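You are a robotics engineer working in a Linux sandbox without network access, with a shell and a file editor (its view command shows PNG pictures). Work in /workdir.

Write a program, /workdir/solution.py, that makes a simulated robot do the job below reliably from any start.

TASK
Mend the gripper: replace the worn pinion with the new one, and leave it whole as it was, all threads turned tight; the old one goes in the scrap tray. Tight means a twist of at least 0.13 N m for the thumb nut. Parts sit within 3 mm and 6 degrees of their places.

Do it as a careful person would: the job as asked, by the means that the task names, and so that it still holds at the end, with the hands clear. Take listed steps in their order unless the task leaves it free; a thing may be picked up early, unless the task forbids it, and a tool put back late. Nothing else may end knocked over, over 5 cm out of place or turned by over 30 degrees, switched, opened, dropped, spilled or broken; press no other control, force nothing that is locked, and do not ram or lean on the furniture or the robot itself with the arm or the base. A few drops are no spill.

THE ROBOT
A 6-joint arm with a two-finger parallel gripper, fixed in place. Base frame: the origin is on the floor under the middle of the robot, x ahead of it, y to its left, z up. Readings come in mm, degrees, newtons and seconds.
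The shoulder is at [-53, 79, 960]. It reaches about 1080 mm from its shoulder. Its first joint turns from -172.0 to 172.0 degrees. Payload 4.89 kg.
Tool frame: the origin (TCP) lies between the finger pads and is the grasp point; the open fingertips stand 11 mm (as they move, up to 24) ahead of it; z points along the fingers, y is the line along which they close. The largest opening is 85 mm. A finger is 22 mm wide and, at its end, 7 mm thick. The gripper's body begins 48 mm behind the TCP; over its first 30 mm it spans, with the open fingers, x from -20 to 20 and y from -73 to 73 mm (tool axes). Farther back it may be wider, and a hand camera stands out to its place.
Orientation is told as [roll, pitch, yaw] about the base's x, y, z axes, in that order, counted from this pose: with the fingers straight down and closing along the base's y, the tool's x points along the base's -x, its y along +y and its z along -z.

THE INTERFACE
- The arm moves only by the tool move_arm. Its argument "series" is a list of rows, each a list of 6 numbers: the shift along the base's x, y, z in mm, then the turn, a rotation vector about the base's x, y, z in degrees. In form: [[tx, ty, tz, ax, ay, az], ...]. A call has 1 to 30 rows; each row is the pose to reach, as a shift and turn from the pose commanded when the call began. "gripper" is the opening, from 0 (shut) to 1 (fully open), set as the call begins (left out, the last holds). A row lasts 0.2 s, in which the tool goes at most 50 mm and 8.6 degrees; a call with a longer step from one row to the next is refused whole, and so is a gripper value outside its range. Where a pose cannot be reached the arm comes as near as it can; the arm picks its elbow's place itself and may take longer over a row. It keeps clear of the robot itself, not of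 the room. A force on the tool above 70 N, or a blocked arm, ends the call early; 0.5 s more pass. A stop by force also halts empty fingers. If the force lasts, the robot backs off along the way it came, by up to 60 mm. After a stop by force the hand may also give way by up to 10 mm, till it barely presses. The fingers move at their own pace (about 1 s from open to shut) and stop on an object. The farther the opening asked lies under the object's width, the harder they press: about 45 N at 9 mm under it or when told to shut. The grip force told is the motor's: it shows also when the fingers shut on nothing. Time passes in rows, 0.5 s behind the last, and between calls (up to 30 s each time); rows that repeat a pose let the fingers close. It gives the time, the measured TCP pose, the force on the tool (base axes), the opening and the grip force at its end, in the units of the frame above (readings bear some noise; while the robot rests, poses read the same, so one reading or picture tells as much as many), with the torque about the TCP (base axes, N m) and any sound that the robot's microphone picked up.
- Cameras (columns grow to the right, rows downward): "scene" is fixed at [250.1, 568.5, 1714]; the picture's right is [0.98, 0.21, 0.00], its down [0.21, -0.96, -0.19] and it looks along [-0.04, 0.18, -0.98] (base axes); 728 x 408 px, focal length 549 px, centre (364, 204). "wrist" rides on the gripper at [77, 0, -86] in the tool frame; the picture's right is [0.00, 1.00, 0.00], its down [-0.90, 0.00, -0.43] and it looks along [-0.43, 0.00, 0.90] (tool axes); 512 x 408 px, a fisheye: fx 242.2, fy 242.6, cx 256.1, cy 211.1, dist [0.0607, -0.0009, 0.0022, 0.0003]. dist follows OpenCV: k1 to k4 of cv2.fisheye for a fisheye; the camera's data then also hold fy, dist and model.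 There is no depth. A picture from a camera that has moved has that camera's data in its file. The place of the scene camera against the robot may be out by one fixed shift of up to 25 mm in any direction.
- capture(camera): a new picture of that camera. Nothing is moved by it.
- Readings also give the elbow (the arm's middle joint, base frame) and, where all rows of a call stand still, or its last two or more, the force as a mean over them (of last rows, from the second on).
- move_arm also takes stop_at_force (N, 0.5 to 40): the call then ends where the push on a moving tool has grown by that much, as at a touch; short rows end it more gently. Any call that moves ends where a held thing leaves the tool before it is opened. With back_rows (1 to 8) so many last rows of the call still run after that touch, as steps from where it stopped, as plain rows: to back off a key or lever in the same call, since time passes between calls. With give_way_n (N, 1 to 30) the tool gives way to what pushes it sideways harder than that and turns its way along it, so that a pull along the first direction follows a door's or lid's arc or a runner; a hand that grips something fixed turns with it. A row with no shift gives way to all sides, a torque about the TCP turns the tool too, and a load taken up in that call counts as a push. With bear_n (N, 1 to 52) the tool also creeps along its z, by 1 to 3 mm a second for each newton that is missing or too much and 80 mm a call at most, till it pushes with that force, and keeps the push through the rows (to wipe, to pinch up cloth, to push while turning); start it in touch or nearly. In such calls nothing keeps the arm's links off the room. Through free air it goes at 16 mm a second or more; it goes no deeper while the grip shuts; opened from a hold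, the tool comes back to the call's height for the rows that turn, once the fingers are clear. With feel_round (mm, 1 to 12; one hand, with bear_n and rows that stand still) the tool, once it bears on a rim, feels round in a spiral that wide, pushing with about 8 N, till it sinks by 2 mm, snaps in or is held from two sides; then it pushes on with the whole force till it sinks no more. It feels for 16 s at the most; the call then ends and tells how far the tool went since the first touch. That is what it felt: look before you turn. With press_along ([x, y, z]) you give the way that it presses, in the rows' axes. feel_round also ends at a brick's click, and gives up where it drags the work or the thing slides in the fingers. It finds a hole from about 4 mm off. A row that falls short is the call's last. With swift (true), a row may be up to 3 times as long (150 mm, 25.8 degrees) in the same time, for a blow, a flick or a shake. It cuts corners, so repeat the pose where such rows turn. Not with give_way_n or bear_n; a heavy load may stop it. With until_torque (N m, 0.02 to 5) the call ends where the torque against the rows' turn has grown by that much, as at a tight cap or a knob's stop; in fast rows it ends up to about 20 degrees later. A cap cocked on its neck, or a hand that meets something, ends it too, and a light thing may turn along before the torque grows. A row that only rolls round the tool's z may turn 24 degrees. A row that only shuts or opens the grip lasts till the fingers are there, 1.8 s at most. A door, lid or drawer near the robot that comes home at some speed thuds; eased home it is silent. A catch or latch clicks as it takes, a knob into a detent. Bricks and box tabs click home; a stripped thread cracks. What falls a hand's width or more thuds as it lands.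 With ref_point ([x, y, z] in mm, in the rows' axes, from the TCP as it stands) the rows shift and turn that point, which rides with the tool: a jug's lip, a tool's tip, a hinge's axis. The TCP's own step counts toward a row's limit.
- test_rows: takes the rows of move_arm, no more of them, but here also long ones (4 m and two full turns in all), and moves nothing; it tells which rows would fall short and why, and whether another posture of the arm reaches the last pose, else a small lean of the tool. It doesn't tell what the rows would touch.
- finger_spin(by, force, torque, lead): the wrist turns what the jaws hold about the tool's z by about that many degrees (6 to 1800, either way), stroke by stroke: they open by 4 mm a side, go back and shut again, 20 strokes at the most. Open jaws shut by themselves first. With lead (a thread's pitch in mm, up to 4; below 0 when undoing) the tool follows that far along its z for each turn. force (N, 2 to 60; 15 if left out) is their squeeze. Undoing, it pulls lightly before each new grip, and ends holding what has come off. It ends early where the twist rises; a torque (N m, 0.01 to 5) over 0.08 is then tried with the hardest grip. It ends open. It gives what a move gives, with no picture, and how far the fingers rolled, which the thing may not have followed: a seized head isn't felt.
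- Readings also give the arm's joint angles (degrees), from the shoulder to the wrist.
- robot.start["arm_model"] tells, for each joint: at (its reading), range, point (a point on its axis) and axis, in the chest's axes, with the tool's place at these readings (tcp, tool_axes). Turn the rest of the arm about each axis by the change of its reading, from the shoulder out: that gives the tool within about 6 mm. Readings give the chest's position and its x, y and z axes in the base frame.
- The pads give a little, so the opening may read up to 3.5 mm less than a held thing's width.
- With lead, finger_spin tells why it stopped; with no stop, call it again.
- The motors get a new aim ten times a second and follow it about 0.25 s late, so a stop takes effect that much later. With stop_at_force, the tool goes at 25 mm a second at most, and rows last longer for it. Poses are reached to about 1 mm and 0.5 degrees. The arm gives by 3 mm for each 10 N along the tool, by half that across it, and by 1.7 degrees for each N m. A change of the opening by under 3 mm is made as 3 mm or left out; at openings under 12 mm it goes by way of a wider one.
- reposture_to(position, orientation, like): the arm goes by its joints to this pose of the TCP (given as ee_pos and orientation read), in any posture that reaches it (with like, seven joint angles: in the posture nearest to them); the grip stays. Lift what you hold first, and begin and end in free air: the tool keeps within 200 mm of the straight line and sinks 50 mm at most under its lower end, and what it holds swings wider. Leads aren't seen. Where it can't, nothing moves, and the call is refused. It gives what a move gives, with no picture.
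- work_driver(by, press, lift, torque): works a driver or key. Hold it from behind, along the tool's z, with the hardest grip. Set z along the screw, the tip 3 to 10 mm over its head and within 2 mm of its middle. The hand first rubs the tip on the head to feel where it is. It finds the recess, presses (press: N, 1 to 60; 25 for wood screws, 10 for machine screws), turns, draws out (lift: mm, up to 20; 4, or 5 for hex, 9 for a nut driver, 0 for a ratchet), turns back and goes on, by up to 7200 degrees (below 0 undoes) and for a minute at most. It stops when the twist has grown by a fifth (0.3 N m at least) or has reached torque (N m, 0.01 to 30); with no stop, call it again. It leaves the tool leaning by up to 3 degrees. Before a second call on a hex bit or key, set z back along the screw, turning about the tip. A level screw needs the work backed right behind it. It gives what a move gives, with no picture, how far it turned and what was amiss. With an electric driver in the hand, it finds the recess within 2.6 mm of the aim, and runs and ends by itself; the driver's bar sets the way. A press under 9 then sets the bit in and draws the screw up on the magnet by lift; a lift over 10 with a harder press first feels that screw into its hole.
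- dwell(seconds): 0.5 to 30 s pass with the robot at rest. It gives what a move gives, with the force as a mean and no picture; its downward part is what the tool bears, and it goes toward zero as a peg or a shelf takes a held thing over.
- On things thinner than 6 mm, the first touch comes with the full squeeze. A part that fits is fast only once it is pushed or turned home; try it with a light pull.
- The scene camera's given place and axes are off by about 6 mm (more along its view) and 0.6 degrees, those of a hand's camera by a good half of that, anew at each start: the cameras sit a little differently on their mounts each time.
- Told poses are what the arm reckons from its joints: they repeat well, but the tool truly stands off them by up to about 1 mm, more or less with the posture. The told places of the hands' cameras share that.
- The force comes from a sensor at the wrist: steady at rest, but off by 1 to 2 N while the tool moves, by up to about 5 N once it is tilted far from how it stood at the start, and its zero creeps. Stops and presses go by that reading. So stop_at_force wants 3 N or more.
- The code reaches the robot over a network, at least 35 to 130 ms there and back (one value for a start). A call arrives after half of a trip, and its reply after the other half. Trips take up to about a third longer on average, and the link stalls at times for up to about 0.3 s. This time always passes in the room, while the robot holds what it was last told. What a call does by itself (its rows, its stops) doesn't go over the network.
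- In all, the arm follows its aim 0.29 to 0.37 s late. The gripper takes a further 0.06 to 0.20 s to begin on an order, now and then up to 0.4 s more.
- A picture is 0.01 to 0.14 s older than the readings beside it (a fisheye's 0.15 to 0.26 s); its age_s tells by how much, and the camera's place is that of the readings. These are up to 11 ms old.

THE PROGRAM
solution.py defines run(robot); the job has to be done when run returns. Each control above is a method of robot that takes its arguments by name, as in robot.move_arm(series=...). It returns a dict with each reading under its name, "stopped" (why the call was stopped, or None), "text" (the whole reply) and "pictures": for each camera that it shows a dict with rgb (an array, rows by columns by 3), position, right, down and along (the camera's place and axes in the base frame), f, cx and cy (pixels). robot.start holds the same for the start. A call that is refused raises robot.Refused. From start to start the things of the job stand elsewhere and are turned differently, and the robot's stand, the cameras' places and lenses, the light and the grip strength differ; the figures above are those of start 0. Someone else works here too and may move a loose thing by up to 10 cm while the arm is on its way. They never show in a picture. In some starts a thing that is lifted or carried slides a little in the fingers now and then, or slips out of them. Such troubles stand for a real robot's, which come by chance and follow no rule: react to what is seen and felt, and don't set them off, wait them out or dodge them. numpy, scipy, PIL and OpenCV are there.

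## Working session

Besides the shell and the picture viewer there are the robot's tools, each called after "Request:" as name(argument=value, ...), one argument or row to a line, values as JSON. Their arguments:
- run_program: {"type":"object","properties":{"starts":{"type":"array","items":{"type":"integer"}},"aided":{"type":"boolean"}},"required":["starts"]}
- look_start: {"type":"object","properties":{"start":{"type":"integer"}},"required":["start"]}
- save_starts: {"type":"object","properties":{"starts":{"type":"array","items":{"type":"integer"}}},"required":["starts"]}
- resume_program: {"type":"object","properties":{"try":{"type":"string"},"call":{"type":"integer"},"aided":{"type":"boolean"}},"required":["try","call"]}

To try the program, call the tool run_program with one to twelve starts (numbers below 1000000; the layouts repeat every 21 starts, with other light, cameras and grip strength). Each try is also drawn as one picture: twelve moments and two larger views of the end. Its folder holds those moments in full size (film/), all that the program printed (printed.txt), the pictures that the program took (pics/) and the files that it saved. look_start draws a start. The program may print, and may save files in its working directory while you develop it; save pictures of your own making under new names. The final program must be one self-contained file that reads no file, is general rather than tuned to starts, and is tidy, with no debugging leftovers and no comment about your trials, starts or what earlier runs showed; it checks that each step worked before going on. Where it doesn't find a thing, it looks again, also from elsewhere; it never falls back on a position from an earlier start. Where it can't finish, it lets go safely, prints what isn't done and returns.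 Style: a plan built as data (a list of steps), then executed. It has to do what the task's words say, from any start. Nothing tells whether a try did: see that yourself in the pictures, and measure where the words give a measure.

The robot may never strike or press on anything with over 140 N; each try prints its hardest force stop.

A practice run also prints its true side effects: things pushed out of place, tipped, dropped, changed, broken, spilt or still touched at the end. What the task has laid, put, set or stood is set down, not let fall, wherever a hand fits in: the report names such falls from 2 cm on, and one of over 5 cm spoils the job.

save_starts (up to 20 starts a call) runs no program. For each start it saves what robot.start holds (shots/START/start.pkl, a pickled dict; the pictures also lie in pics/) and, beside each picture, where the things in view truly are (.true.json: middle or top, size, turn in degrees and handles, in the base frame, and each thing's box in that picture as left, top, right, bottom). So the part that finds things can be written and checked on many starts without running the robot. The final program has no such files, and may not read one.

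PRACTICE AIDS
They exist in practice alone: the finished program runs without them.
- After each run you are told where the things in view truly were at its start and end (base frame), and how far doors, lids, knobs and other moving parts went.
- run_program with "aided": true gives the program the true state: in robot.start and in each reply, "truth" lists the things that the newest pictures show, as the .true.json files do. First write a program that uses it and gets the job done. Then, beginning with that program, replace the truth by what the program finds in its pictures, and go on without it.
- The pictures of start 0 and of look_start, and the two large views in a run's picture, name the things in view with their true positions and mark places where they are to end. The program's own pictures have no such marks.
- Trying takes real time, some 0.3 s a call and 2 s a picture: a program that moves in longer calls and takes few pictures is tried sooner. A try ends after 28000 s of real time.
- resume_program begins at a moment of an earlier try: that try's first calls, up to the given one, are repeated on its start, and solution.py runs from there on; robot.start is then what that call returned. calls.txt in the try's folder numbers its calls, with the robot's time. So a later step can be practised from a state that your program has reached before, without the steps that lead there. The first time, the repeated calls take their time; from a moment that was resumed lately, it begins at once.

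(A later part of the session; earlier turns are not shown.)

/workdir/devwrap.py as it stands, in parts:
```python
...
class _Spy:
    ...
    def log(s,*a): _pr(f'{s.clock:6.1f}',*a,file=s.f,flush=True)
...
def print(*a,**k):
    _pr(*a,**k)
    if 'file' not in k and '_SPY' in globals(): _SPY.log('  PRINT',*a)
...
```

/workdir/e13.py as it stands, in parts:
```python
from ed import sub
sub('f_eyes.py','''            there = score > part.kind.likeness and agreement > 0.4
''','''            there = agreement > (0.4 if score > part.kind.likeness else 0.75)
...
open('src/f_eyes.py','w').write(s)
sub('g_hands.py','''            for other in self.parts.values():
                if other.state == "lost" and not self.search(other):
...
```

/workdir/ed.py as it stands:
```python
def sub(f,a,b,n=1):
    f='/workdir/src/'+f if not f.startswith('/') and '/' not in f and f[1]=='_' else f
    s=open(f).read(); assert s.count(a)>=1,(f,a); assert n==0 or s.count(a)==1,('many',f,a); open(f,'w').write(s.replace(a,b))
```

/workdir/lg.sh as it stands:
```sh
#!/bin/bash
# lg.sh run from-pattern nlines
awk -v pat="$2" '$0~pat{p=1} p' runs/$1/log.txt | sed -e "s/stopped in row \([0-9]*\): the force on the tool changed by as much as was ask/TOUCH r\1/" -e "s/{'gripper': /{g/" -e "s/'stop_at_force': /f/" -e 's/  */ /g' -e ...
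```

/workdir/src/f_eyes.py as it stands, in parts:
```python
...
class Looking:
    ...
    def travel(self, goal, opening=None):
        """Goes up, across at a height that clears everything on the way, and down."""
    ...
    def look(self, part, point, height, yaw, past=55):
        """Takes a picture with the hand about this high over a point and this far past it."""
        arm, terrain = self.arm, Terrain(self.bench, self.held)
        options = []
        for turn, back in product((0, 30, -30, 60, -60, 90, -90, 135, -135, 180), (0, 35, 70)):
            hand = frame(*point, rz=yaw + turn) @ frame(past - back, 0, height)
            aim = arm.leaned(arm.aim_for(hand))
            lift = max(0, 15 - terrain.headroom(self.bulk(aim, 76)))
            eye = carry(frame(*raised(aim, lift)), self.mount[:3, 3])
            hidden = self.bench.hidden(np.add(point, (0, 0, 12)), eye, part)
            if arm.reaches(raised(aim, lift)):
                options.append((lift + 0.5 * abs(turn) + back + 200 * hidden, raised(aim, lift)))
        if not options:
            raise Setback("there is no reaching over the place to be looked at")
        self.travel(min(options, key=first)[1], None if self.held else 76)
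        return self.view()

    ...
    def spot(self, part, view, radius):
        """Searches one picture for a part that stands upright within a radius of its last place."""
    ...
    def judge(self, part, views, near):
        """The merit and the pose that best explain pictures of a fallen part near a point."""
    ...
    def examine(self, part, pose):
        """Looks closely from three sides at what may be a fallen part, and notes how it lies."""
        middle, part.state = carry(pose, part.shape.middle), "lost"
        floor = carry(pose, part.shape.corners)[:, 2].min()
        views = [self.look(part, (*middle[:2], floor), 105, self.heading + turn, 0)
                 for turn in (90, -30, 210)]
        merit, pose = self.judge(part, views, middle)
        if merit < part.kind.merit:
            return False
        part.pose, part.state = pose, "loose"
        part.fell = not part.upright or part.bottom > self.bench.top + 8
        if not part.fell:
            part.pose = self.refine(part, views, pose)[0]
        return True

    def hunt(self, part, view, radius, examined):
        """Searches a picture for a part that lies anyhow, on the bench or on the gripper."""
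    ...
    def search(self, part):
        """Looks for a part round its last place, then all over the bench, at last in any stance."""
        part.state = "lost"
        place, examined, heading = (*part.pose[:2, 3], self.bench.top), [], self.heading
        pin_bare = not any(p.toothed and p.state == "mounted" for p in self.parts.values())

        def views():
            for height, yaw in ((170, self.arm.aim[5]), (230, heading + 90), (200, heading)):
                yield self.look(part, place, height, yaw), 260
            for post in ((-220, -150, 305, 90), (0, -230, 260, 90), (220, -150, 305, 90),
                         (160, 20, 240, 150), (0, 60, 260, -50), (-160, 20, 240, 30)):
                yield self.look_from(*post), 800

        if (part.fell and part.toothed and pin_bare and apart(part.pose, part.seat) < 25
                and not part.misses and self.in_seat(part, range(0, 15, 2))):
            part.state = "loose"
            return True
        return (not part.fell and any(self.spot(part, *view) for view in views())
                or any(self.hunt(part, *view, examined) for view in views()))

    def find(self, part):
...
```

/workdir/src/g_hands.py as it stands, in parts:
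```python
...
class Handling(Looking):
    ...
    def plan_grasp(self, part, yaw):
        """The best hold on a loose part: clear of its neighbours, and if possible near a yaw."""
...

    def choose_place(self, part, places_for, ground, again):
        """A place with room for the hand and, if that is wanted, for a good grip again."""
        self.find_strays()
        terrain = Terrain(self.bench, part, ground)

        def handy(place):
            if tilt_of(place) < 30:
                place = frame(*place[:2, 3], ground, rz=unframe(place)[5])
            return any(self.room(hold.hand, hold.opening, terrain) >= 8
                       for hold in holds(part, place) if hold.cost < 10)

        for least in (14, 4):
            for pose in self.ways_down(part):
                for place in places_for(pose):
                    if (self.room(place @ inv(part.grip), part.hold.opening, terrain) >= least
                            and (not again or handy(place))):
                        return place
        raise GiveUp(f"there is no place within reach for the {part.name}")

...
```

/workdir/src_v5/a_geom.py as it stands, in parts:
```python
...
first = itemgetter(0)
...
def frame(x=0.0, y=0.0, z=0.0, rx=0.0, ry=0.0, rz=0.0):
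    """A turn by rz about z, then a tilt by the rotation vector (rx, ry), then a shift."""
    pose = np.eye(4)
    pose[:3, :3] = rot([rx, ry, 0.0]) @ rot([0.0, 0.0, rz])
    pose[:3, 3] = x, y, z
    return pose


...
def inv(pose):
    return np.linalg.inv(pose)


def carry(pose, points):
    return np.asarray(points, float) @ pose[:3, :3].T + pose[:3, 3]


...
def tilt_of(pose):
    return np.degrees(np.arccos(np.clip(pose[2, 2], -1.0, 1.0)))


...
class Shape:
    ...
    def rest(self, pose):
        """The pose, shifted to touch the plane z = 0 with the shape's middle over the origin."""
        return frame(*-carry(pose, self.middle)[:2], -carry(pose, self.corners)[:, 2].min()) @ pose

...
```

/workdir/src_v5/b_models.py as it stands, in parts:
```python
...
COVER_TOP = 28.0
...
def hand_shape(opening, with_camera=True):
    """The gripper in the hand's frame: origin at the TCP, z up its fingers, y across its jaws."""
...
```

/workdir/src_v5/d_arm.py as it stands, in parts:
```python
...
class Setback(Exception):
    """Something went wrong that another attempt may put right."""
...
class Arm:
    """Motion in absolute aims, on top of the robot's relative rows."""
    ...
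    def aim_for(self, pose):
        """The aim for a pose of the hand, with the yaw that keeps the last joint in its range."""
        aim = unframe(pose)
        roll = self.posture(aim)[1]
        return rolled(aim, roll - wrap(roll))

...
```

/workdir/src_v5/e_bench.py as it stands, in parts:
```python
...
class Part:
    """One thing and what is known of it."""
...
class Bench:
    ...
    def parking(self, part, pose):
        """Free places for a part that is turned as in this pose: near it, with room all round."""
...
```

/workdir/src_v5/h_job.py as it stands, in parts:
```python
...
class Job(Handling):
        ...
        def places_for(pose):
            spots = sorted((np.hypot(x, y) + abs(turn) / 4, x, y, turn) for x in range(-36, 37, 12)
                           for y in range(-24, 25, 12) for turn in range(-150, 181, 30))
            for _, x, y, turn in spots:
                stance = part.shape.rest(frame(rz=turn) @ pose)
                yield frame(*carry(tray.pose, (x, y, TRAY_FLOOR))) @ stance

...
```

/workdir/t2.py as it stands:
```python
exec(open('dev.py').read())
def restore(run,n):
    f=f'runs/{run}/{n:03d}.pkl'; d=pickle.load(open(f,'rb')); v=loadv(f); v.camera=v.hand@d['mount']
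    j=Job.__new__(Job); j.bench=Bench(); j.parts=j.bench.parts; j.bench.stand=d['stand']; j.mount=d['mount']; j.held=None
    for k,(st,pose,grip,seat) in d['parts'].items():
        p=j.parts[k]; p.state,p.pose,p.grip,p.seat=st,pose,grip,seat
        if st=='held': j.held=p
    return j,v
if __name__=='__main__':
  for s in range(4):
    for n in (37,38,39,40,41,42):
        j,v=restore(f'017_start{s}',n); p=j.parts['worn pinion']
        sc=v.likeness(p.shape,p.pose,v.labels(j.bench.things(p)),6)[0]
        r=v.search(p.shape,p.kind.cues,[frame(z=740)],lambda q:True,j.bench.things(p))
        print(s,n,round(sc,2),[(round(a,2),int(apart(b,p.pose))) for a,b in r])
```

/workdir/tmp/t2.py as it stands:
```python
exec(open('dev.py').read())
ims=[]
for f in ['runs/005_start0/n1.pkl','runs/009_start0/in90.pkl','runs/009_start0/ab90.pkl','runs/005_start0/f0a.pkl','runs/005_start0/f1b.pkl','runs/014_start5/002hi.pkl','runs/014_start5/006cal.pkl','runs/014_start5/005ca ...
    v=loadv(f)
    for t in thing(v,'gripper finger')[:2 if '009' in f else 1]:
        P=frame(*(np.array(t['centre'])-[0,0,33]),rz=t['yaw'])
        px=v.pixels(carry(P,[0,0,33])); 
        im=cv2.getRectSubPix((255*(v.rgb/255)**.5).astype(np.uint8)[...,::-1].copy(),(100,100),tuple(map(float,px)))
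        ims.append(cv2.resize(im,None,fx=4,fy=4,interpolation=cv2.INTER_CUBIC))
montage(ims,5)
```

View /workdir/tmp/v.png

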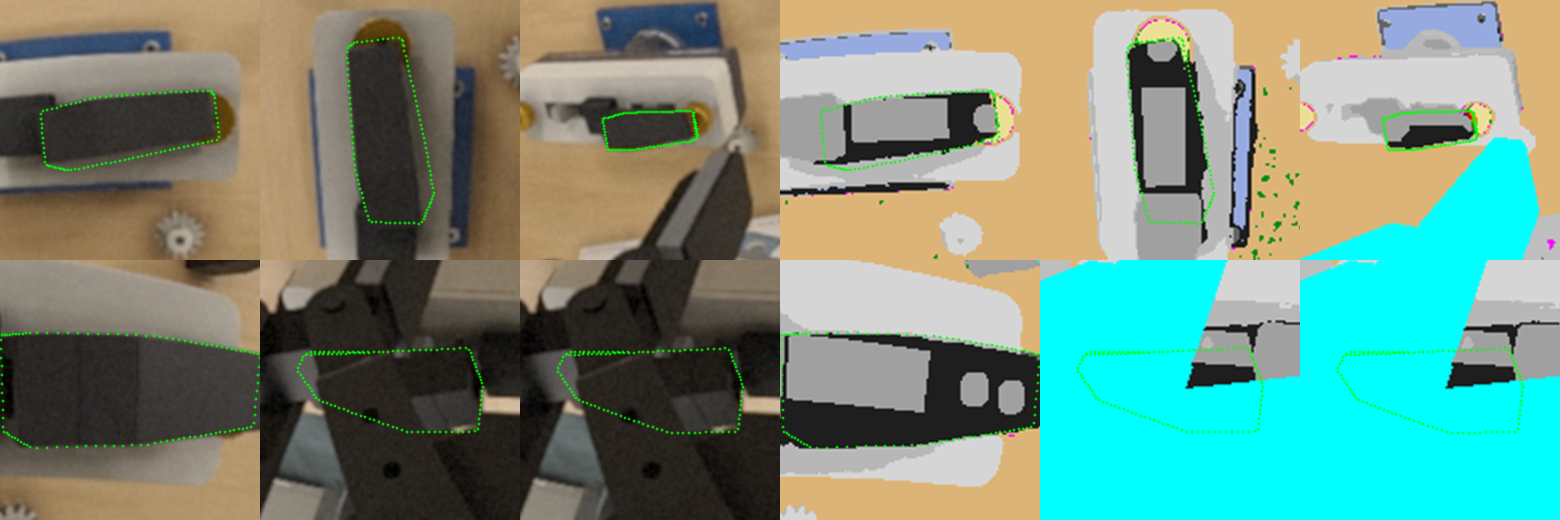

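```bash
cd /workdir; cat > t20.py <<'E'
# offline righting sequences
exec(open('t2.py').read().split("if __name__")[0])
from multiprocessing import Pool
cv2.setNumThreads(1)
def setup(run,n):
    j,v=restore(run,n)
    a=Arm.__new__(Arm); a.shoulder=np.array([60.2,0,960.1]); a.aim=a.aim_for(v.hand); j.arm=a
    b=j.bench; st=(np.arange(600)-300)*2.; x,y=np.meshgrid(st,st)
    b.bare=(np.abs(x)<420)&(y>-245)&(y<170); b.clutter[(np.abs(x)<220)&(y>170)]=280
    j.held=None
    for p in j.parts.values():
        if p.state in('held','lost'): p.state='missing'
    return j
def case(c):
    run,n,name,tilt,seed=c; rng=np.random.default_rng(seed); j=setup(run,n); p=j.parts[name]; b=j.bench
    at=carry(b.stand,(rng.choice([-1,1])*rng.uniform(150,230),rng.uniform(-60,40),-75))
    p.pose=frame(*at)@p.shape.rest(frame(rz=rng.uniform(0,360))@frame(0,0,0,*tilt)); p.state='loose'; p.fell=True; log=[]
    for k in range(4):
        try:
            h=j.plan_grasp(p,90); j.arm.aim=j.arm.aim_for(h.hand)
            p.grip=frame(rng.normal()*.7,0,rng.normal()*.7)@inv(h.hand)@p.pose; p.hold=h; p.state='held'
            pl=j.choose_place(p,lambda pose:b.parking(p,pose),b.top,True)
        except GiveUp as e: log.append(str(e)); break
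        t=tilt_of(pl); gap=carry(pl,p.shape.corners)[:,2].min()-b.top
        log.append(f"{'R' if h.rough else ''}{h.lean}->{tilt_of(pl@inv(p.grip)):.0f} t{t:.0f} g{gap:.0f}")
        if t<=p.kind.rights+1: log.append('UP'); break
        p.pose=frame(*carry(pl,p.shape.middle)[:2],b.top)@p.shape.rest(pl); p.state='loose'
    return f'{run[9:]} {name} {tilt} '+' | '.join(log)
if __name__=='__main__':
    cs=[(r,n,name,t,s) for name in sys.argv[1].split(',') for t in Part(name).kind.tilts[1:] if len(sys.argv)<3 or str(t[1]) in sys.argv[2].split(',') for r,n in (('032_start111',40),('032_start122',40),('032_start124',40)) for s in (n+hash(t)%97+int(r[-1]),)]
    with Pool(2) as P:
        for s in P.imap(case,cs): print(s,flush=True)
E
time python3 t20.py "right nut,new pinion,left finger"
```

```text
111 right nut (0, 45) 0->45 t0 g0 | UP
122 right nut (0, 45) -26->19 t0 g0 | UP
124 right nut (0, 45) R0->0 t45 g0 | -36->9 t0 g0 | UP
111 right nut (0, 90) -14->65 t11 g0 | UP
122 right nut (0, 90) -14->65 t11 g0 | UP
124 right nut (0, 90) R0->0 t90 g0 | -36->43 t11 g0 | UP
111 right nut (0, 180) 36->36 t180 g0 | -44->44 t180 g0 | -44->44 t180 g0 | -44->44 t180 g0
122 right nut (0, 180) 0->0 t180 g0 | -44->44 t180 g0 | -44->44 t180 g0 | -44->44 t180 g0
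124 right nut (0, 180) R0->0 t180 g0 | -44->44 t180 g0 | -44->44 t180 g0 | -44->44 t180 g0
111 new pinion (0, 90) -14->56 t20 g0 | UP
122 new pinion (0, 90) -26->44 t20 g0 | UP
124 new pinion (0, 90) 0->50 t40 g0 | UP
111 new pinion (0, 125) 14->49 t90 g0 | -44->26 t20 g0 | UP
122 new pinion (0, 125) -26->59 t40 g0 | UP
124 new pinion (0, 125) there is no way to grip the new pinion
111 new pinion (0, 180) -26->64 t90 g0 | -14->56 t20 g0 | UP
122 new pinion (0, 180) -14->14 t180 g0 | -44->46 t90 g0 | -44->46 t0 g0 | UP
124 new pinion (0, 180) -44->46 t90 g0 | -44->26 t20 g0 | UP
111 left finger (0, -107) 36->36 t107 g0 | -44->63 t0 g0 | UP
122 left finger (0, -107) 14->31 t90 g0 | -44->46 t0 g0 | UP
124 left finger (0, -107) R0->0 t107 g0 | -44->63 t0 g0 | UP
111 left finger (0, -90) -14->66 t10 g0 | UP
122 left finger (0, -90) 14->14 t90 g0 | -44->46 t0 g0 | UP
124 left finger (0, -90) -14->66 t10 g0 | UP
111 left finger (0, 87) -14->63 t10 g0 | UP
122 left finger (0, 87) -36->51 t0 g0 | UP
124 left finger (0, 87) 14->14 t87 g0 | -44->43 t0 g0 | UP
111 left finger (92, 0) -44->48 t0 g0 | UP
122 left finger (92, 0) R0->0 t92 g0 | -26->66 t0 g0 | UP
124 left finger (92, 0) 0->0 t92 g0 | 36->51 t5 g0 | UP
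111 left finger (-92, 0) R0->0 t92 g0 | 36->51 t5 g0 | UP
122 left finger (-92, 0) R0->0 t92 g0 | -26->66 t0 g0 | UP
124 left finger (-92, 0) R30->30 t92 g0 | -44->48 t0 g0 | UP
real	0m27.317s
user	0m49.744s
sys	0m0.885s
```

```bash
cd /workdir; cat > e14.py <<'E'
from ed import sub
sub('g_hands.py','''    def choose_place(self, part, places_for, ground, again):''','''    def shortfall(self, part, pose):
        """How far over its place a lying part is let go because the fingertips land first."""
        tips = carry(pose @ inv(part.grip), hand_shape(round(part.hold.width)).corners)[:, 2].min()
        gap = carry(pose, part.shape.corners)[:, 2].min() - tips
        return np.clip(gap, 0, 8) if tilt_of(pose) > 60 else 0.0

    def choose_place(self, part, places_for, ground, again):''')
sub('g_hands.py','''                for place in places_for(pose):
                    if (self.room(place @ inv(part.grip), part.hold.opening, terrain) >= least
                            and (not again or handy(place))):
                        return place
''','''                lift = frame(z=self.shortfall(part, pose))
                for place in places_for(pose):
                    room = self.room(lift @ place @ inv(part.grip), part.hold.opening, terrain)
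                    if room >= least and (not again or handy(place)):
                        return lift @ place
''')
sub('f_eyes.py','''        if not options:
            raise Setback("there is no reaching over the place to be looked at")
        self.travel(min(options, key=first)[1], None if self.held else 76)
''','''        if options:
            self.travel(min(options, key=first)[1], None if self.held else 76)
''')
sub('f_eyes.py','''        """Takes a picture with the hand about this high over a point and this far past it."""''','''        """Takes a picture from about this high over a point and this far past it, if in reach."""''')
sub('f_eyes.py','''        middle, part.state = carry(pose, part.shape.middle), "lost"
        floor = carry(pose, part.shape.corners)[:, 2].min()
        views = [self.look(part, (*middle[:2], floor), 105, self.heading + turn, 0)
                 for turn in (90, -30, 210)]
        merit, pose = self.judge(part, views, middle)
        if merit < part.kind.merit:
            return False
''','''        part.state = "lost"
        for _ in range(2):
            middle = carry(pose, part.shape.middle)
            floor = carry(pose, part.shape.corners)[:, 2].min()
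            views = [self.look(part, (*middle[:2], floor), 105, self.heading + turn, 0)
                     for turn in (90, -30, 210)]
            merit, pose = self.judge(part, views, middle)
            off_aim = np.linalg.norm(carry(pose, part.shape.middle) - middle) > 45
            if not off_aim or merit < 0.75 * part.kind.merit:
                break
        if merit < part.kind.merit:
            return False
''')
sub('f_eyes.py','''        return (not part.fell and any(self.spot(part, *view) for view in views())
                or any(self.hunt(part, *view, examined) for view in views()))
''','''        on_top = [self.bench.stand @ frame(x, 0, COVER_TOP) for x in (-50, 50)]
        return (not part.fell and any(self.spot(part, *view) for view in views())
                or any(self.hunt(part, *view, examined) for view in views())
                or any(self.examine(part, pose) for pose in on_top))
''')
E
python3 e14.py; python3 t20.py "right nut,new pinion" 180; awk 'length>100{print FILENAME":"FNR": "length}' src/*.py;  ./ev.sh 033_start127 "STEP..'put_in', 'new" 30 | cut -c1-175
```

```text
111 right nut (0, 180) 36->36 t180 g0 | -44->46 t90 g6 | -44->35 t11 g0 | UP
122 right nut (0, 180) 0->0 t180 g0 | -44->46 t90 g5 | -44->46 t0 g0 | UP
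124 right nut (0, 180) R0->0 t180 g0 | -44->46 t90 g5 | -44->46 t0 g0 | UP
111 new pinion (0, 180) -26->64 t90 g0 | -14->56 t20 g0 | UP
122 new pinion (0, 180) -14->14 t180 g0 | -44->46 t90 g0 | -44->46 t0 g0 | UP
124 new pinion (0, 180) -44->46 t90 g0 | -44->26 t20 g0 | UP
 611.7 == STEP ('put_in' 'new pinion')
 617.7 > still_there True new pinion loose [25.83 794.99 739.72 0. 0. -11.2] err [0.83 -1.01 0.22] dyaw 0.1 true [25. 796. 751.] y143.0 t0 est t0
 619.3 hold lean 0 cost 0 w 16 at [-184. -75. -63.]
 623.9 !! seize new pinion Setback('the jaws shut to 0 mm not to about 16 mm')
 623.9 PRINT put_in new pinion: the jaws shut to 0 mm not to about 16 mm; trying again
 629.8 > still_there False new pinion lost [25.83 794.99 739.72 0. 0. -11.2] err [-91.17 -36.01 0.22] dyaw 2.1 true [117. 831. 751.] y141.0 t0 est t0
 629.8 > spot True new pinion loose [118.31 830.72 739.72 0. 0. -9.54] err [1.31 -0.28 0.22] dyaw 3.8 true [117. 831. 751.] y141.0 t0 est t0
 638.1 > still_there True new pinion loose [117.22 830.83 739.72 0. 0. -13.24] err [0.22 -0.17 0.22] dyaw 0.0 true [117. 831. 751.] y141.0 t0 est t0
 646.5 > still_there True new pinion loose [117.34 830.52 739.72 0. 0. -9.83] err [0.34 -0.48 0.22] dyaw 3.5 true [117. 831. 751.] y141.0 t0 est t0
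 654.8 > still_there True new pinion loose [117.27 830.63 739.72 0. 0. -12.91] err [0.27 -0.37 0.22] dyaw 0.4 true [117. 831. 751.] y141.0 t0 est t0
 663.2 > still_there True new pinion loose [117.29 830.57 739.72 0. 0. -8.06] err [0.29 -0.43 0.22] dyaw 5.2 true [117. 831. 751.] y141.0 t0 est t0
 671.3 > still_there True new pinion loose [117.05 830.56 739.72 0. 0. -13.56] err [0.05 -0.44 0.22] dyaw -0.3 true [117. 831. 751.] y141.0 t0 est t0
 671.3 PRINT put_in new pinion: it would not stay put to be picked up; trying again
 682.6 > still_there True new pinion loose [117.36 830.93 739.72 0. 0. -8.78] err [0.36 -0.07 0.22] dyaw 4.5 true [117. 831. 751.] y141.0 t0 est t0
 690.8 > still_there True new pinion loose [117.24 830.79 739.72 0. 0. -13.39] err [0.24 -0.21 0.22] dyaw -0.1 true [117. 831. 751.] y141.0 t0 est t0
 698.8 > still_there True new pinion loose [117.36 830.96 739.72 0. 0. -10.13] err [0.36 -0.04 0.22] dyaw 3.2 true [117. 831. 751.] y141.0 t0 est t0
 706.8 > still_there True new pinion loose [116.93 830.82 739.72 0. 0. -12.81] err [-0.07 -0.18 0.22] dyaw 0.5 true [117. 831. 751.] y141.0 t0 est t0
 715.1 > still_there True new pinion loose [117.19 830.7 739.72 0. 0. -9.82] err [0.19 -0.3 0.22] dyaw 3.5 true [117. 831. 751.] y141.0 t0 est t0
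 723.4 > still_there True new pinion loose [117.13 830.75 739.72 0. 0. -13.3] err [0.13 -0.25 0.22] dyaw -0.0 true [117. 831. 751.] y141.0 t0 est t0
 723.4 PRINT put_in new pinion: it would not stay put to be picked up; trying again
 734.0 > still_there True new pinion loose [117.23 830.54 739.72 0. 0. -8.06] err [0.23 -0.46 0.22] dyaw 5.2 true [117. 831. 751.] y141.0 t0 est t0
 742.1 > still_there True new pinion loose [117.2 830.74 739.72 0. 0. -13.96] err [0.2 -0.26 0.22] dyaw -0.7 true [117. 831. 751.] y141.0 t0 est t0
 750.9 > still_there True new pinion loose [117.37 830.46 739.72 0. 0. -8.51] err [0.37 -0.54 0.22] dyaw 4.8 true [117. 831. 751.] y141.0 t0 est t0
 759.8 > still_there True new pinion loose [117.5 830.62 739.72 0. 0. -13.22] err [0.5 -0.38 0.22] dyaw 0.1 true [117. 831. 751.] y141.0 t0 est t0
 767.7 > still_there True new pinion loose [117.19 830.82 739.72 0. 0. -8.68] err [0.19 -0.18 0.22] dyaw 4.6 true [117. 831. 751.] y141.0 t0 est t0
 776.1 > still_there True new pinion loose [117.09 830.58 739.72 0. 0. -13.33] err [0.09 -0.42 0.22] dyaw -0.0 true [117. 831. 751.] y141.0 t0 est t0
 776.1 PRINT put_in new pinion: it would not stay put to be picked up; trying again
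 787.0 > still_there True new pinion loose [117.4 830.54 739.72 0. 0. -8.97] err [0.4 -0.46 0.22] dyaw 4.3 true [117. 831. 751.] y141.0 t0 est t0
 795.1 > still_there True new pinion loose [117.29 830.72 739.72 0. 0. -12.84] err [0.29 -0.28 0.22] dyaw 0.5 true [117. 831. 751.] y141.0 t0 est t0
 803.1 > still_there True new pinion loose [117.34 830.58 739.72 0. 0. -8.48] err [0.34 -0.42 0.22] dyaw 4.8 true [117. 831. 751.] y141.0 t0 est t0
```

```bash
cd /workdir && ls && wc -l src/*.py && cat mk.sh mki.sh ev.sh
```

```text
cam.py
dev.py
devwrap.py
e1.py
e10.py
e11.py
e12.py
e13.py
e14.py
e2.py
e3.py
e4.py
e5.py
e6.py
e7.py
e8.py
e9.py
ed.py
ev.sh
final_v1.py
lg.sh
lib0.py
mk.sh
mki.sh
mkres.py
pics
runs
shots
solution.py
src
src_v1
src_v2
src_v3
src_v4
src_v5
start0
t1.py
t10.py
t11.py
t12.py
t13.py
t14.py
t15.py
t16.py
t17.py
t18.py
t19.py
t2.py
t20.py
t3.py
t4.py
t5.py
t6.py
t7.py
t8.py
t9.py
tmp
view.py
vp.py
  167 src/a_geom.py
  153 src/b_models.py
  343 src/c_view.py
  201 src/d_arm.py
  186 src/e_bench.py
  345 src/f_eyes.py
  311 src/g_hands.py
  263 src/h_job.py
 1969 total
#!/bin/bash
# mk.sh [final | extra.py]
cd /workdir
if [ "$1" = final ]; then cat src/*.py > solution.py; else cat src/*.py devwrap.py $1 > solution.py; fi
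python3 -c "import ast;ast.parse(open('solution.py').read())" && wc -l solution.py
#!/bin/bash
# mki.sh p who n seed [extra]
sed -e "s/__P__/$1/" -e "s/__WHO__/$2/" -e "s/__N__/$3/" -e "s/__SEED__/$4/" tmp/inj.py > tmp/inj2.py; [ -n "$5" ] && cat $5 >> tmp/inj2.py; ./mk.sh tmp/inj2.py
#!/bin/bash
# ev.sh run from-pattern nlines : events only
./lg.sh $1 "$2" 100000 | grep -v "^ *[0-9.]* #[0-9]\|pic [0-9]\| fit \| dwell " | sed -e 's/\[ /[/g' -e 's/ \]/]/g' | cut -c1-200 | head -${3:-40}
```

```bash
cd /workdir && cat src/g_hands.py
```

```text
# ---------------------------------------------------------------- handling

STEEPEST = 66.0      # the hand's greatest pitch


class Hold(NamedTuple):
    """A way to grip a part."""
    hand: np.ndarray     # the hand's pose
    width: float         # between the jaws
    lean: float = 0.0    # the hand's pitch, away from its camera's side
    cost: float = 0.0
    rough: bool = False  # it only serves to bring the part to an open place

    @property
    def opening(self):
        return min(self.width + 13, 85)


def standing_holds(part, pose):
    kind = part.kind
    tips = kind.grasp - tip_reach(kind.width)
    for lean in (0, 6, -6, 11, -11, 16, -16, 22, -22, 30, -30, 40):
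        height = max(tips, min(tips, 10) + 11 * sine(abs(lean)))
        for rank, turn in enumerate(kind.turns):
            hand = pose @ frame(z=height, rz=turn) @ frame(ry=lean) @ frame(z=kind.grasp - tips)
            cost = (25 + abs(lean) if lean else 0) + (15 * rank if kind.period == 360 else 0)
            yield Hold(hand, kind.width, lean, cost)


def lying_holds(part, pose):
    """Holds across a lying part; those cost least from which it is soonest stood up."""
    kind, inverted = part.kind, tilt_of(pose) > 160
    point = carry(pose, (0, 0, kind.waist))
    height = point[2] - carry(pose, part.shape.corners)[:, 2].min()
    heading = np.degrees(np.arctan2(-pose[1, 2], -pose[0, 2]))
    turns = range(0, 360, 30 if inverted else 180)
    for turn, lean in product(turns, (-44, -36, -26, -14, 0, 14, 26, 36)):
        slope = sine(abs(lean))
        too_low = max(0.0, 2 + 4 * sine(90 - lean) + 11 * slope - height)
        aside = min(7.0, too_low / slope) if lean else 0.0
        hand = (frame(*point, rz=heading + turn) @ frame(z=too_low - aside * slope, ry=lean)
                @ frame(x=-np.sign(lean) * aside, z=tip_reach(kind.girth) - 4))
        helps = -lean if inverted or turn == 0 else lean - 12
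        futile = not inverted and tilt_of(inv(hand) @ pose) > STEEPEST + kind.rights
        yield Hold(hand, kind.girth, lean, 0.8 * (44 - helps) + 40 * futile)


def rough_holds(part, pose):
    """Holds from all sides, for a part in a tight corner; the narrowest cost least."""
    points = carry(pose, cloud(part.shape))
    for yaw, share in product(range(0, 360, 15), (0, -0.3, 0.3)):
        base = frame(*carry(pose, part.shape.middle)[:2], points[:, 2].min(), rz=yaw)
        local = carry(inv(base), points)
        shift = share * np.ptp(local[:, 0])
        pinched = local[np.abs(local[:, 0] - shift) < 11]
        (_, y, z), (_, width, _) = (pinched.min(0) + pinched.max(0)) / 2, np.ptp(pinched, axis=0)
        cost = 100 + 1.5 * max(width - part.kind.girth, 0) + 50 * abs(share)
        leans = (0, 15, -15, 30, -30, 44, -44, 58) if width < 74 else ()
        for lean, shallow in product(leans, (0, 6)):
            height = max(z - 3 + shallow, 2.5 + 5 * sine(90 - lean) + 11 * sine(abs(lean)))
            hand = base @ frame(shift, y, height) @ frame(ry=lean) @ frame(z=tip_reach(20) - 5)
            yield Hold(hand, width, lean, cost + abs(lean) / 4 + 12 * shallow, True)


def holds(part, pose):
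    return (standing_holds if tilt_of(pose) < 30 else lying_holds)(part, pose)


class Handling(Looking):
    """Picks parts up, sets them down and brings them into their seats."""

    HOVER = 70.0
    SEARCH = ((0, 0, 0), (0.7, 0, 1), (-0.7, 0, -1), (0, 0.7, 2), (0, -0.7, -2), (1.2, 1.2, 0),
              (-1.2, -1.2, 1), (1.2, -1.2, -1), (-1.2, 1.2, 0))

    def hand_aim(self, part, pose):
        """Where the hand has to be for the held part to be at this pose."""
        return self.arm.aim_for(pose @ inv(part.grip))

    def facing(self, part, pose, yaw):
        """The pose turned by whole periods of the part, to bring the hand nearest to a yaw."""
        miss = wrap(yaw - self.hand_aim(part, pose)[5])
        return pose @ frame(rz=miss - wrap(miss, part.kind.period))

    def room(self, hand, opening, terrain):
        """How far the hand and the wrist keep from other things; -inf where they can't be."""
        arm = self.arm
        aim = arm.aim_for(hand)
        if not arm.reaches(aim) or not arm.reaches(raised(aim, 20)):
            return -np.inf
        points, housings = carry(hand, cloud(hand_shape(round(opening)))), arm.housings(aim)
        if points[:, 2].min() < terrain.ground - 1 or housings[:, 2].min() < terrain.ground + 20:
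            return -np.inf
        return terrain.clearance(np.vstack([points, housings]))

    def way_in(self, part, hold):
        """The side a part is reached from: above, or along the hand if it is under the gripper."""
        return np.r_[hold.hand[:3, 2], 0, 0, 0] if self.bench.sheltered(part) else UP

    def room_under(self, part, hold, terrain, lower):
        """The room on the way under the gripper's body, and out again with the part."""
        hand = carry(hold.hand, cloud(hand_shape(round(hold.opening))))
        both = np.vstack([hand, carry(part.pose, cloud(part.shape))])
        points = np.vstack([hand, *[both + back * hold.hand[:3, 2] for back in (20, 40, 60)]])
        low = points[:, 2] < self.bench.top + HEADWAY - 4
        outside = hold.hand @ frame(z=self.HOVER)
        if not self.arm.reaches(self.arm.aim_for(hold.hand)) or hand[:, 2].min() < part.bottom - 1:
            return -np.inf
        return min(lower.clearance(points[low]), terrain.clearance(points[~low]),
                   terrain.clearance(both + self.HOVER * hold.hand[:3, 2]),
                   self.room(outside, hold.opening, terrain))

    def plan_grasp(self, part, yaw):
        """The best hold on a loose part: clear of its neighbours, and if possible near a yaw."""
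        bench, sheltered = self.bench, self.bench.sheltered(part)
        terrain = Terrain(bench, part, part.bottom)
        lower = Terrain(bench, part, part.bottom, HEADWAY - 4) if sheltered else None
        least, best = np.inf, None
        for hold in sorted([*holds(part, part.pose), *rough_holds(part, part.pose)],
                           key=lambda hold: hold.cost):
            if hold.cost - 65 > least:
                break
            room = (self.room_under(part, hold, terrain, lower) if sheltered
                    else self.room(hold.hand, hold.opening, terrain))
            misses = sum(np.linalg.norm(rotvec(inv(hand) @ hold.hand)) < 25
                         for hand in part.misses if apart(hand, hold.hand) < 20)
            cost = (hold.cost - 1.5 * room - 8 * min(room, 4) + 100 * misses
                    + 0.02 * abs(self.arm.aim_for(hold.hand)[5] - yaw))
            if room >= 0 and cost < least:
                least, best = cost, hold
        if best is None:
            raise GiveUp(f"there is no way to grip the {part.name}")
        return best

    def seize(self, part, hold):
        """Shuts the jaws on a part, sees how it sits in them and draws it slowly from its place."""
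        arm, way = self.arm, self.way_in(part, hold)
        aim, top = arm.aim_for(hold.hand), carry(part.pose, part.shape.corners)[:, 2].max()
        on_stud = part.kind is KINDS["nut"] and apart(part.pose, part.seat) < 4
        part.misses.append(hold.hand)
        if part.fell:
            part.state = "lost"
        self.way_out = way
        arm.reach_in(aim, way * (min(top + 36 - aim[2], 60) if way is UP else 60), hold.opening)
        arm.grip(hold.width, hold.width - 7 if hold.rough else 4)
        miss = unframe(inv(arm.pose()) @ hold.hand) * (1, 0, 1, 0, 1, 0)
        part.grip = frame(*miss) @ inv(hold.hand) @ part.pose
        part.hold, part.state, part.misses, self.held = hold, "held", [], part
        part.fell = part.laid = False
        if not hold.rough:
            own = self.view().from_hand()
            part.grip, _ = fit_pose([own], part.shape, part.grip, (1, 0.3, 0.2, 0, 0.5, 0))
        if on_stud and arm.tug(3.5):
            self.let_go(part, "mounted")
            part.turns = 1.0
            raise Setback("it has caught its thread")
        arm.go(arm.aim + way * (part.kind.entry + 6 if way is UP else self.HOVER), step=5)

    def pick_up(self, part, yaw):
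        """Takes a loose part from wherever it now is."""
        arm, doubted = self.arm, []

        def hover(hold):
            return arm.aim_for(hold.hand) + self.HOVER * self.way_in(part, hold)

        for _ in range(6):
            if part.state != "loose":
                self.find(part)
            self.find_strays()
            hold = self.plan_grasp(part, yaw)
            self.travel(hover(hold), hold.opening)
            view = self.view()
            found_again = any(apart(part.pose, pose) < 4 for pose in doubted)
            if not found_again and not self.still_there(part, view):
                doubted.append(part.pose)
                self.spot(part, view, 150)
                continue
            self.review(view)
            hold = self.plan_grasp(part, arm.aim[5])
            if np.abs(hover(hold) - arm.aim).max() < 16:
                arm.go(hover(hold))
                return self.seize(part, hold)
        raise Setback("it would not stay put to be picked up")

    def inspect(self, part):
        """Measures how the held part sits in the jaws, where it may have slid and swung."""
        view = self.view()
        own = view.from_hand()
        labels, pads = own.labels(), frame(z=8 - tip_reach(part.hold.width))

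        def fit(start, spreads, handicap):
            grip, agreement = fit_pose([own], part.shape, start, spreads, (), (4, 3, 2))
            return agreement + own.likeness(part.shape, grip, labels, 1)[0] - handicap, grip

        fits = [fit(frame(z=-slide) @ pads @ frame(ry=swing) @ inv(pads) @ part.grip,
                    (0.5, 0.5, 2, 2, 3, 0), 0.33 + abs(swing) / 400)
                for slide in range(0, 29, 4) for swing in range(-24, 25, 8)]
        part.grip = max([fit(part.grip, (0.25, 0.2, 2, 0, 1, 0), 0), *fits], key=first)[1]
        return view

    def held_true(self, part):
        return (not part.hold.rough and tilt_of(part.grip) < 3
                and abs(part.grip[2, 3] + part.kind.grasp) < 4.5)

    def ways_down(self, part):
        """Turns in which the held part can be set down: upright, else lying, else as it lay."""
        x, y, z = part.grip[:3, 2]
        upright = np.degrees(np.arctan2(-x, z))
        side = np.copysign(1, upright)
        pitches = [upright - side * share * part.kind.rights for share in (0, 0.5, 1, -0.5, -1)]
        pitches += [upright - side * 90] if abs(upright) > 120 else []
        hand = frame(*self.arm.aim[:3], rz=self.arm.aim[5])
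        return [hand @ frame(ry=pitch) @ part.grip
                for pitch in ([] if part.hold.rough or abs(y) > 0.5 else pitches) + [part.hold.lean]
                if abs(pitch) <= STEEPEST]

    def shortfall(self, part, pose):
        """How far over its place a lying part is let go because the fingertips land first."""
        tips = carry(pose @ inv(part.grip), hand_shape(round(part.hold.width)).corners)[:, 2].min()
        gap = carry(pose, part.shape.corners)[:, 2].min() - tips
        return np.clip(gap, 0, 8) if tilt_of(pose) > 60 else 0.0

    def choose_place(self, part, places_for, ground, again):
        """A place with room for the hand and, if that is wanted, for a good grip again."""
        self.find_strays()
        terrain = Terrain(self.bench, part, ground)

        def handy(place):
            if tilt_of(place) < 30:
                place = frame(*place[:2, 3], ground, rz=unframe(place)[5])
            return any(self.room(hold.hand, hold.opening, terrain) >= 8
                       for hold in holds(part, place) if hold.cost < 10)

        for least in (14, 4):
            for pose in self.ways_down(part):
                lift = frame(z=self.shortfall(part, pose))
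                for place in places_for(pose):
                    room = self.room(lift @ place @ inv(part.grip), part.hold.opening, terrain)
                    if room >= least and (not again or handy(place)):
                        return lift @ place
        raise GiveUp(f"there is no place within reach for the {part.name}")

    def set_down(self, part, place):
        """Lowers the held part onto a place, lets go and sees that it stays there."""
        arm, bench, grip = self.arm, self.bench, part.grip
        aim = self.hand_aim(part, place)
        self.travel(raised(aim, 34))
        if self.review(self.view() if part.hold.rough else self.inspect(part)):
            raise Setback("something on the bench has been moved")
        if np.abs(unframe(inv(grip) @ part.grip)).max() > 6:
            raise Setback("it has slid in the jaws")
        aim = self.hand_aim(part, place)
        arm.settle(raised(aim, 28))
        touched = arm.feel(raised(aim, -25), 4, gently=30)
        amiss = abs(arm.where()[2] - aim[2]) > (14 if part.hold.rough else 6)
        if not touched or amiss and not part.misses:
            part.misses.append(arm.pose())
            bench.bare &= ~bench.footprint(part.shape.corners, place, 10)
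            raise Setback("it did not come down on the place that was meant")
        self.let_go(part, "loose")
        arm.go(raised(arm.aim, 65))
        part.fell, part.laid, part.misses = amiss or part.hold.rough or tilt_of(place) > 3, True, []
        if part.fell or not self.still_there(part, self.view()):
            part.fell = True
            if not self.examine(part, part.pose):
                self.find(part)

    def let_go(self, part, state):
        part.pose, part.state, self.held = self.arm.pose() @ part.grip, state, None
        self.arm.set_jaws(part.hold.opening)

    def park(self, part):
        """Sets the held part down on a free piece of the bench."""
        self.set_down(part, self.choose_place(
            part, lambda pose: self.bench.parking(part, pose), self.bench.top, again=True))

    def fetch(self, part, yaw):
        """Gets a part into the jaws, upright, setting it down and gripping it anew if need be."""
        for _ in range(7):
            if part.state != "held":
                self.pick_up(part, yaw)
            if self.held_true(part):
                return
            self.park(part)
        raise Setback("it could not be gripped upright")

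    def insert(self, part, seat, play, twist):
        """Feels the held part into its seat till it is less than play short of home."""
        arm, above = self.arm, part.kind.entry + 4
        self.travel(raised(self.hand_aim(part, seat), part.kind.entry + 24))
        self.inspect(part)
        if not self.held_true(part):
            raise Setback("it has slid in the jaws")
        for x, y, turn in self.SEARCH:
            aim = self.hand_aim(part, seat @ frame(x, y, rz=turn * twist))
            arm.settle(raised(aim, above))
            arm.feel(raised(aim, -3), 5, gently=above + 3)
            for _ in range(3):
                height = arm.where()[2]
                if height - aim[2] >= play:
                    arm.feel_round()
                if arm.where()[2] > height - 1:
                    break
            short = arm.where()[2] - aim[2]
            if short < play:
                return short
            above = short + 2.5
            arm.go(raised(arm.aim, 2.5))
        raise Setback("it did not find its seat")
```

```bash
cd /workdir && cat src/h_job.py
```

```text
# ---------------------------------------------------------------- the steps

class Job(Handling):
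    """The steps of the plan. Each can be run again after a setback."""

    STROKE = 320.0   # what the wrist turns between two grips
    FIRM = 0.3       # the twist that is aimed at, in N m
    TIGHT = 0.2      # the least twist that is accepted: 0.13 N m and the sensor's doubt

    def measure_seat(self, part):
        if not self.in_seat(part):
            raise Setback("it is not to be seen in its seat")
        part.seat = part.pose

    def take_out(self, part):
        """Grips a mounted part and draws it straight out of its seat."""
        hold = Hold(part.pose @ frame(z=part.kind.grasp, rz=part.kind.turns[0]), part.kind.width)
        self.travel(raised(self.arm.aim_for(hold.hand), self.HOVER), hold.opening)
        self.review(self.view())
        self.seize(part, hold)

    def lay_aside(self, part):
        """Sees to it that a part that has come off stands upright on the bench."""
        for _ in range(7):
            if part.state not in ("loose", "held"):
                self.find(part)
            if part.state == "loose":
                if part.upright and part.bottom < self.bench.top + 2.5:
                    return
                self.pick_up(part, self.arm.aim[5])
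            self.park(part)
        raise Setback("it does not stand on the bench")

    def remove(self, part):
        """Pulls a finger off its post, or lifts the cover off, and lays it aside."""
        if part.state == "mounted":
            self.take_out(part)
        self.lay_aside(part)

    def wound(self, part, way, height):
        """The aim on a nut at this height from which the wrist can turn a stroke in this way."""
        aim = self.arm.aim_for(part.seat @ frame(z=part.kind.grasp + height))
        return rolled(aim, self.arm.posture(aim)[1] - way * self.STROKE / 2)

    def grip_nut(self, part, aim):
        """Brings the open jaws round a nut on its stud to this aim, and shuts them."""
        arm = self.arm
        if np.linalg.norm(arm.aim[:3] - aim[:3]) > 6:
            self.travel(raised(aim, 45), part.kind.width + 13)
            arm.reach_in(aim, 18 * UP, None)
        else:
            arm.go(np.r_[aim[:5], arm.aim[5]])
            arm.settle(aim)
        arm.grip(part.kind.width)

    def unscrew(self, part):
        """Turns a thumb nut off its stud, stroke by stroke, and lays it aside."""
        arm = self.arm
        if part.state == "mounted" and part.turns == THREAD:
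            self.measure_seat(part)
        while part.state == "mounted":
            if part.turns < -8:
                raise GiveUp(f"the {part.name} does not come off its stud")
            self.grip_nut(part, self.wound(part, 1, THREAD - max(part.turns, 0)))
            part.turns -= self.STROKE / 360
            arm.go(rolled(raised(arm.aim, self.STROKE / 360), self.STROKE))
            if part.turns > 2 or arm.tug(3.5):
                arm.set_jaws(part.kind.width + 10)
            else:
                part.hold, part.grip = Hold(arm.pose(), part.kind.width), frame(z=-part.kind.grasp)
                part.state, self.held = "held", part
                arm.go(raised(arm.aim, 12), step=5)
                part.grip, _ = fit_pose([self.view().from_hand()], part.shape, part.grip,
                                        (1, 0.3, 1, 0, 0.5, 0))
        self.lay_aside(part)

    def scrap(self, part):
        """Sees to it that the worn pinion is off its pin and set down in the tray."""
        bench, tray = self.bench, self.parts["tray"]

        def places_for(pose):
            spots = sorted((np.hypot(x, y) + abs(turn) / 4, x, y, turn) for x in range(-36, 37, 12)
                           for y in range(-24, 25, 12) for turn in range(-150, 181, 30))
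            for _, x, y, turn in spots:
                stance = part.shape.rest(frame(rz=turn) @ pose)
                yield frame(*carry(tray.pose, (x, y, TRAY_FLOOR))) @ stance

        for _ in range(6):
            self.locate(tray)
            if part.state == "mounted":
                self.measure_seat(part)
                self.parts["new pinion"].seat = part.seat
                self.take_out(part)
            elif part.state == "held":
                floor = bench.top + TRAY_FLOOR
                self.set_down(part, self.choose_place(part, places_for, floor, again=False))
            else:
                self.locate(part)
                if part.laid and bench.in_tray(part.pose[:3, 3]) and part.bottom < bench.top + 10:
                    return
                self.pick_up(part, self.arm.aim[5])
        raise Setback("it is not in the tray")

    def put_in(self, part):
        """Lowers the new pinion onto its pin, or the cover onto its studs, and feels it home."""
        arm = self.arm
        if part.state != "mounted":
            self.fetch(part, self.heading)
            seat = self.facing(part, part.seat, self.heading)
            self.insert(part, seat, 1.8, TOOTH_PITCH / 5 if part.toothed else 0.15)
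            self.let_go(part, "mounted")
            arm.go(raised(arm.aim, 30))
        excess = self.touch_top(part, 6)
        part.pose = frame(z=excess) @ part.seat
        if excess > 1.8:
            self.take_out(part)
            raise Setback("it stood proud of its seat")

    def start_thread(self, part):
        """Sets a thumb nut on its stud, gives it a first turn and tries whether it has caught."""
        arm, yaw = self.arm, self.wound(part, -1, 0)[5]
        self.fetch(part, yaw)
        seat = self.facing(part, part.seat, yaw)
        height = self.insert(part, seat, THREAD + 1.6, 0) - 1.2
        aims = [self.hand_aim(part, seat @ frame(z=height - turn / 360, rz=-turn))
                for turn in np.arange(0, self.STROKE + 1, 8)]
        for _ in range(4):
            if arm.follow([aim for aim in aims if aim[5] < arm.aim[5] + 0.5], until_torque=0.12):
                break
        if not arm.tug(2.5):
            raise Setback("its thread did not catch")
        self.let_go(part, "mounted")
        part.pose, part.turns = part.seat, (yaw - arm.aim[5]) / 360

    def tighten(self, part):
        """Twists a snug nut on in small steps. Tells whether the wrist came to feel it tight."""
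        arm = self.arm
        start = self.wound(part, -1, 1.0)
        zero = np.mean([arm.rest()[1] for _ in range(3)])
        self.grip_nut(part, start)
        twists = [0.0, 0.0]
        while sorted(twists)[-2] < self.FIRM and start[5] - arm.aim[5] < 150:
            arm.follow([rolled(arm.aim, -8 if max(twists) < 0.1 else -4)])
            twists.append(arm.reply["moment"][2] - zero)
        part.turns += (start[5] - arm.aim[5]) / 360
        arm.set_jaws(part.kind.width + 10)
        return sorted(twists)[-2] >= self.TIGHT

    def screw_on(self, part):
        """Starts a thumb nut on its stud, runs it down and tightens it."""
        arm = self.arm
        if part.state != "mounted":
            self.start_thread(part)
        while part.turns < 2 * THREAD:
            start = self.wound(part, -1, max(THREAD - 0.6 - part.turns, 1.5))
            self.grip_nut(part, start)
            end = rolled(raised(arm.aim, -0.4 - self.STROKE / 360), -self.STROKE)
            snug = not arm.follow(between(arm.aim, end), until_torque=0.08)
            part.turns += (start[5] - arm.aim[5]) / 360
            arm.set_jaws(part.kind.width + 10)
            if snug and self.tighten(part):
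                arm.go(raised(arm.aim, 60))
                if part.turns > THREAD - 1.5:
                    return
                self.unscrew(part)
                raise Setback("it got tight before it was down")
        part.turns = 2.0
        self.unscrew(part)
        raise Setback("it does not get tight")

    def click_on(self, part):
        """Pushes a finger onto its post till it clicks, and tries it with a light pull."""
        arm = self.arm
        if part.state == "mounted":
            return
        self.fetch(part, self.heading)
        self.insert(part, part.seat, 4.5, 1)
        for force in (20, 30):
            arm.feel(raised(arm.aim, -12), force, gently=12)
            if arm.tug(2.2):
                break
        else:
            raise Setback("it does not hold on its post")
        off = (inv(part.seat) @ arm.pose() @ part.grip)[0, 3]
        if abs(off) > 1.2:
            arm.feel(arm.aim - np.r_[off * part.seat[:3, 0], 0, 0, 0], 12)
        self.let_go(part, "mounted")
        part.pose = part.seat
        arm.go(raised(arm.aim, 70))

    def check(self):
        """Looks the mended gripper over from two sides, and leaves the hand clear of it."""
        views = [self.look_from(0, -10, 230, 150), self.look_from(0, -60, 260, 90)]
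        for part in self.parts.values():
            if part.state == "mounted" and not part.toothed:
                others = self.bench.things(part)[1:]
                pose, agreement = fit_pose(views, part.shape, part.seat, (2, 2, 2, 0, 0, 0), others)
                if agreement < 0.35 or np.abs(pose - part.seat)[:3, 3].max() > 3:
                    raise GiveUp(f"the {part.name} does not look seated")

    def recover(self):
        """Brings the hand back into free air after a setback."""
        arm, part = self.arm, self.held
        if part and not arm.holding:
            part.pose, part.state, part.fell, self.held = arm.pose() @ part.grip, "lost", True, None
        if not self.held:
            arm.set_jaws(np.clip(arm.reply["grip_width"] + 10, 30, 85))
        arm.go(arm.aim + 70 * self.way_out, step=15)

    def perform(self, action, name=None):
        """Runs a step, again after each setback."""
        for attempt in range(9):
            try:
                if attempt:
                    self.recover()
                return getattr(self, action)(*([self.parts[name]] if name else []))
            except (Setback, self.robot.Refused) as setback:
                print(f"{action} {name or ''}: {setback}; trying again")
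        raise GiveUp("there were too many setbacks")

    def withdraw(self):
        """Sets down what is still held, and lifts the hand clear."""
        for _ in range(3):
            try:
                self.recover()
                if self.held:
                    self.park(self.held)
                return
            except Exception as trouble:
                print(f"withdrawing: {trouble}")


PLAN = [
    ("survey",),
    ("remove", "left finger"),
    ("remove", "right finger"),
    ("unscrew", "left nut"),
    ("unscrew", "right nut"),
    ("remove", "cover"),
    ("scrap", "worn pinion"),
    ("put_in", "new pinion"),
    ("put_in", "cover"),
    ("screw_on", "left nut"),
    ("screw_on", "right nut"),
    ("click_on", "left finger"),
    ("click_on", "right finger"),
    ("scrap", "worn pinion"),
    ("check",),
]


def run(robot):
    job = Job(robot)
    for number, step in enumerate(PLAN):
        try:
            job.perform(*step)
        except Exception as trouble:
            job.withdraw()
            print(f"Stopped: {trouble}. Not done:", "; ".join(" ".join(s) for s in PLAN[number:]))
            return
    print("The gripper is mended, and the worn pinion lies in the scrap tray.")
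```

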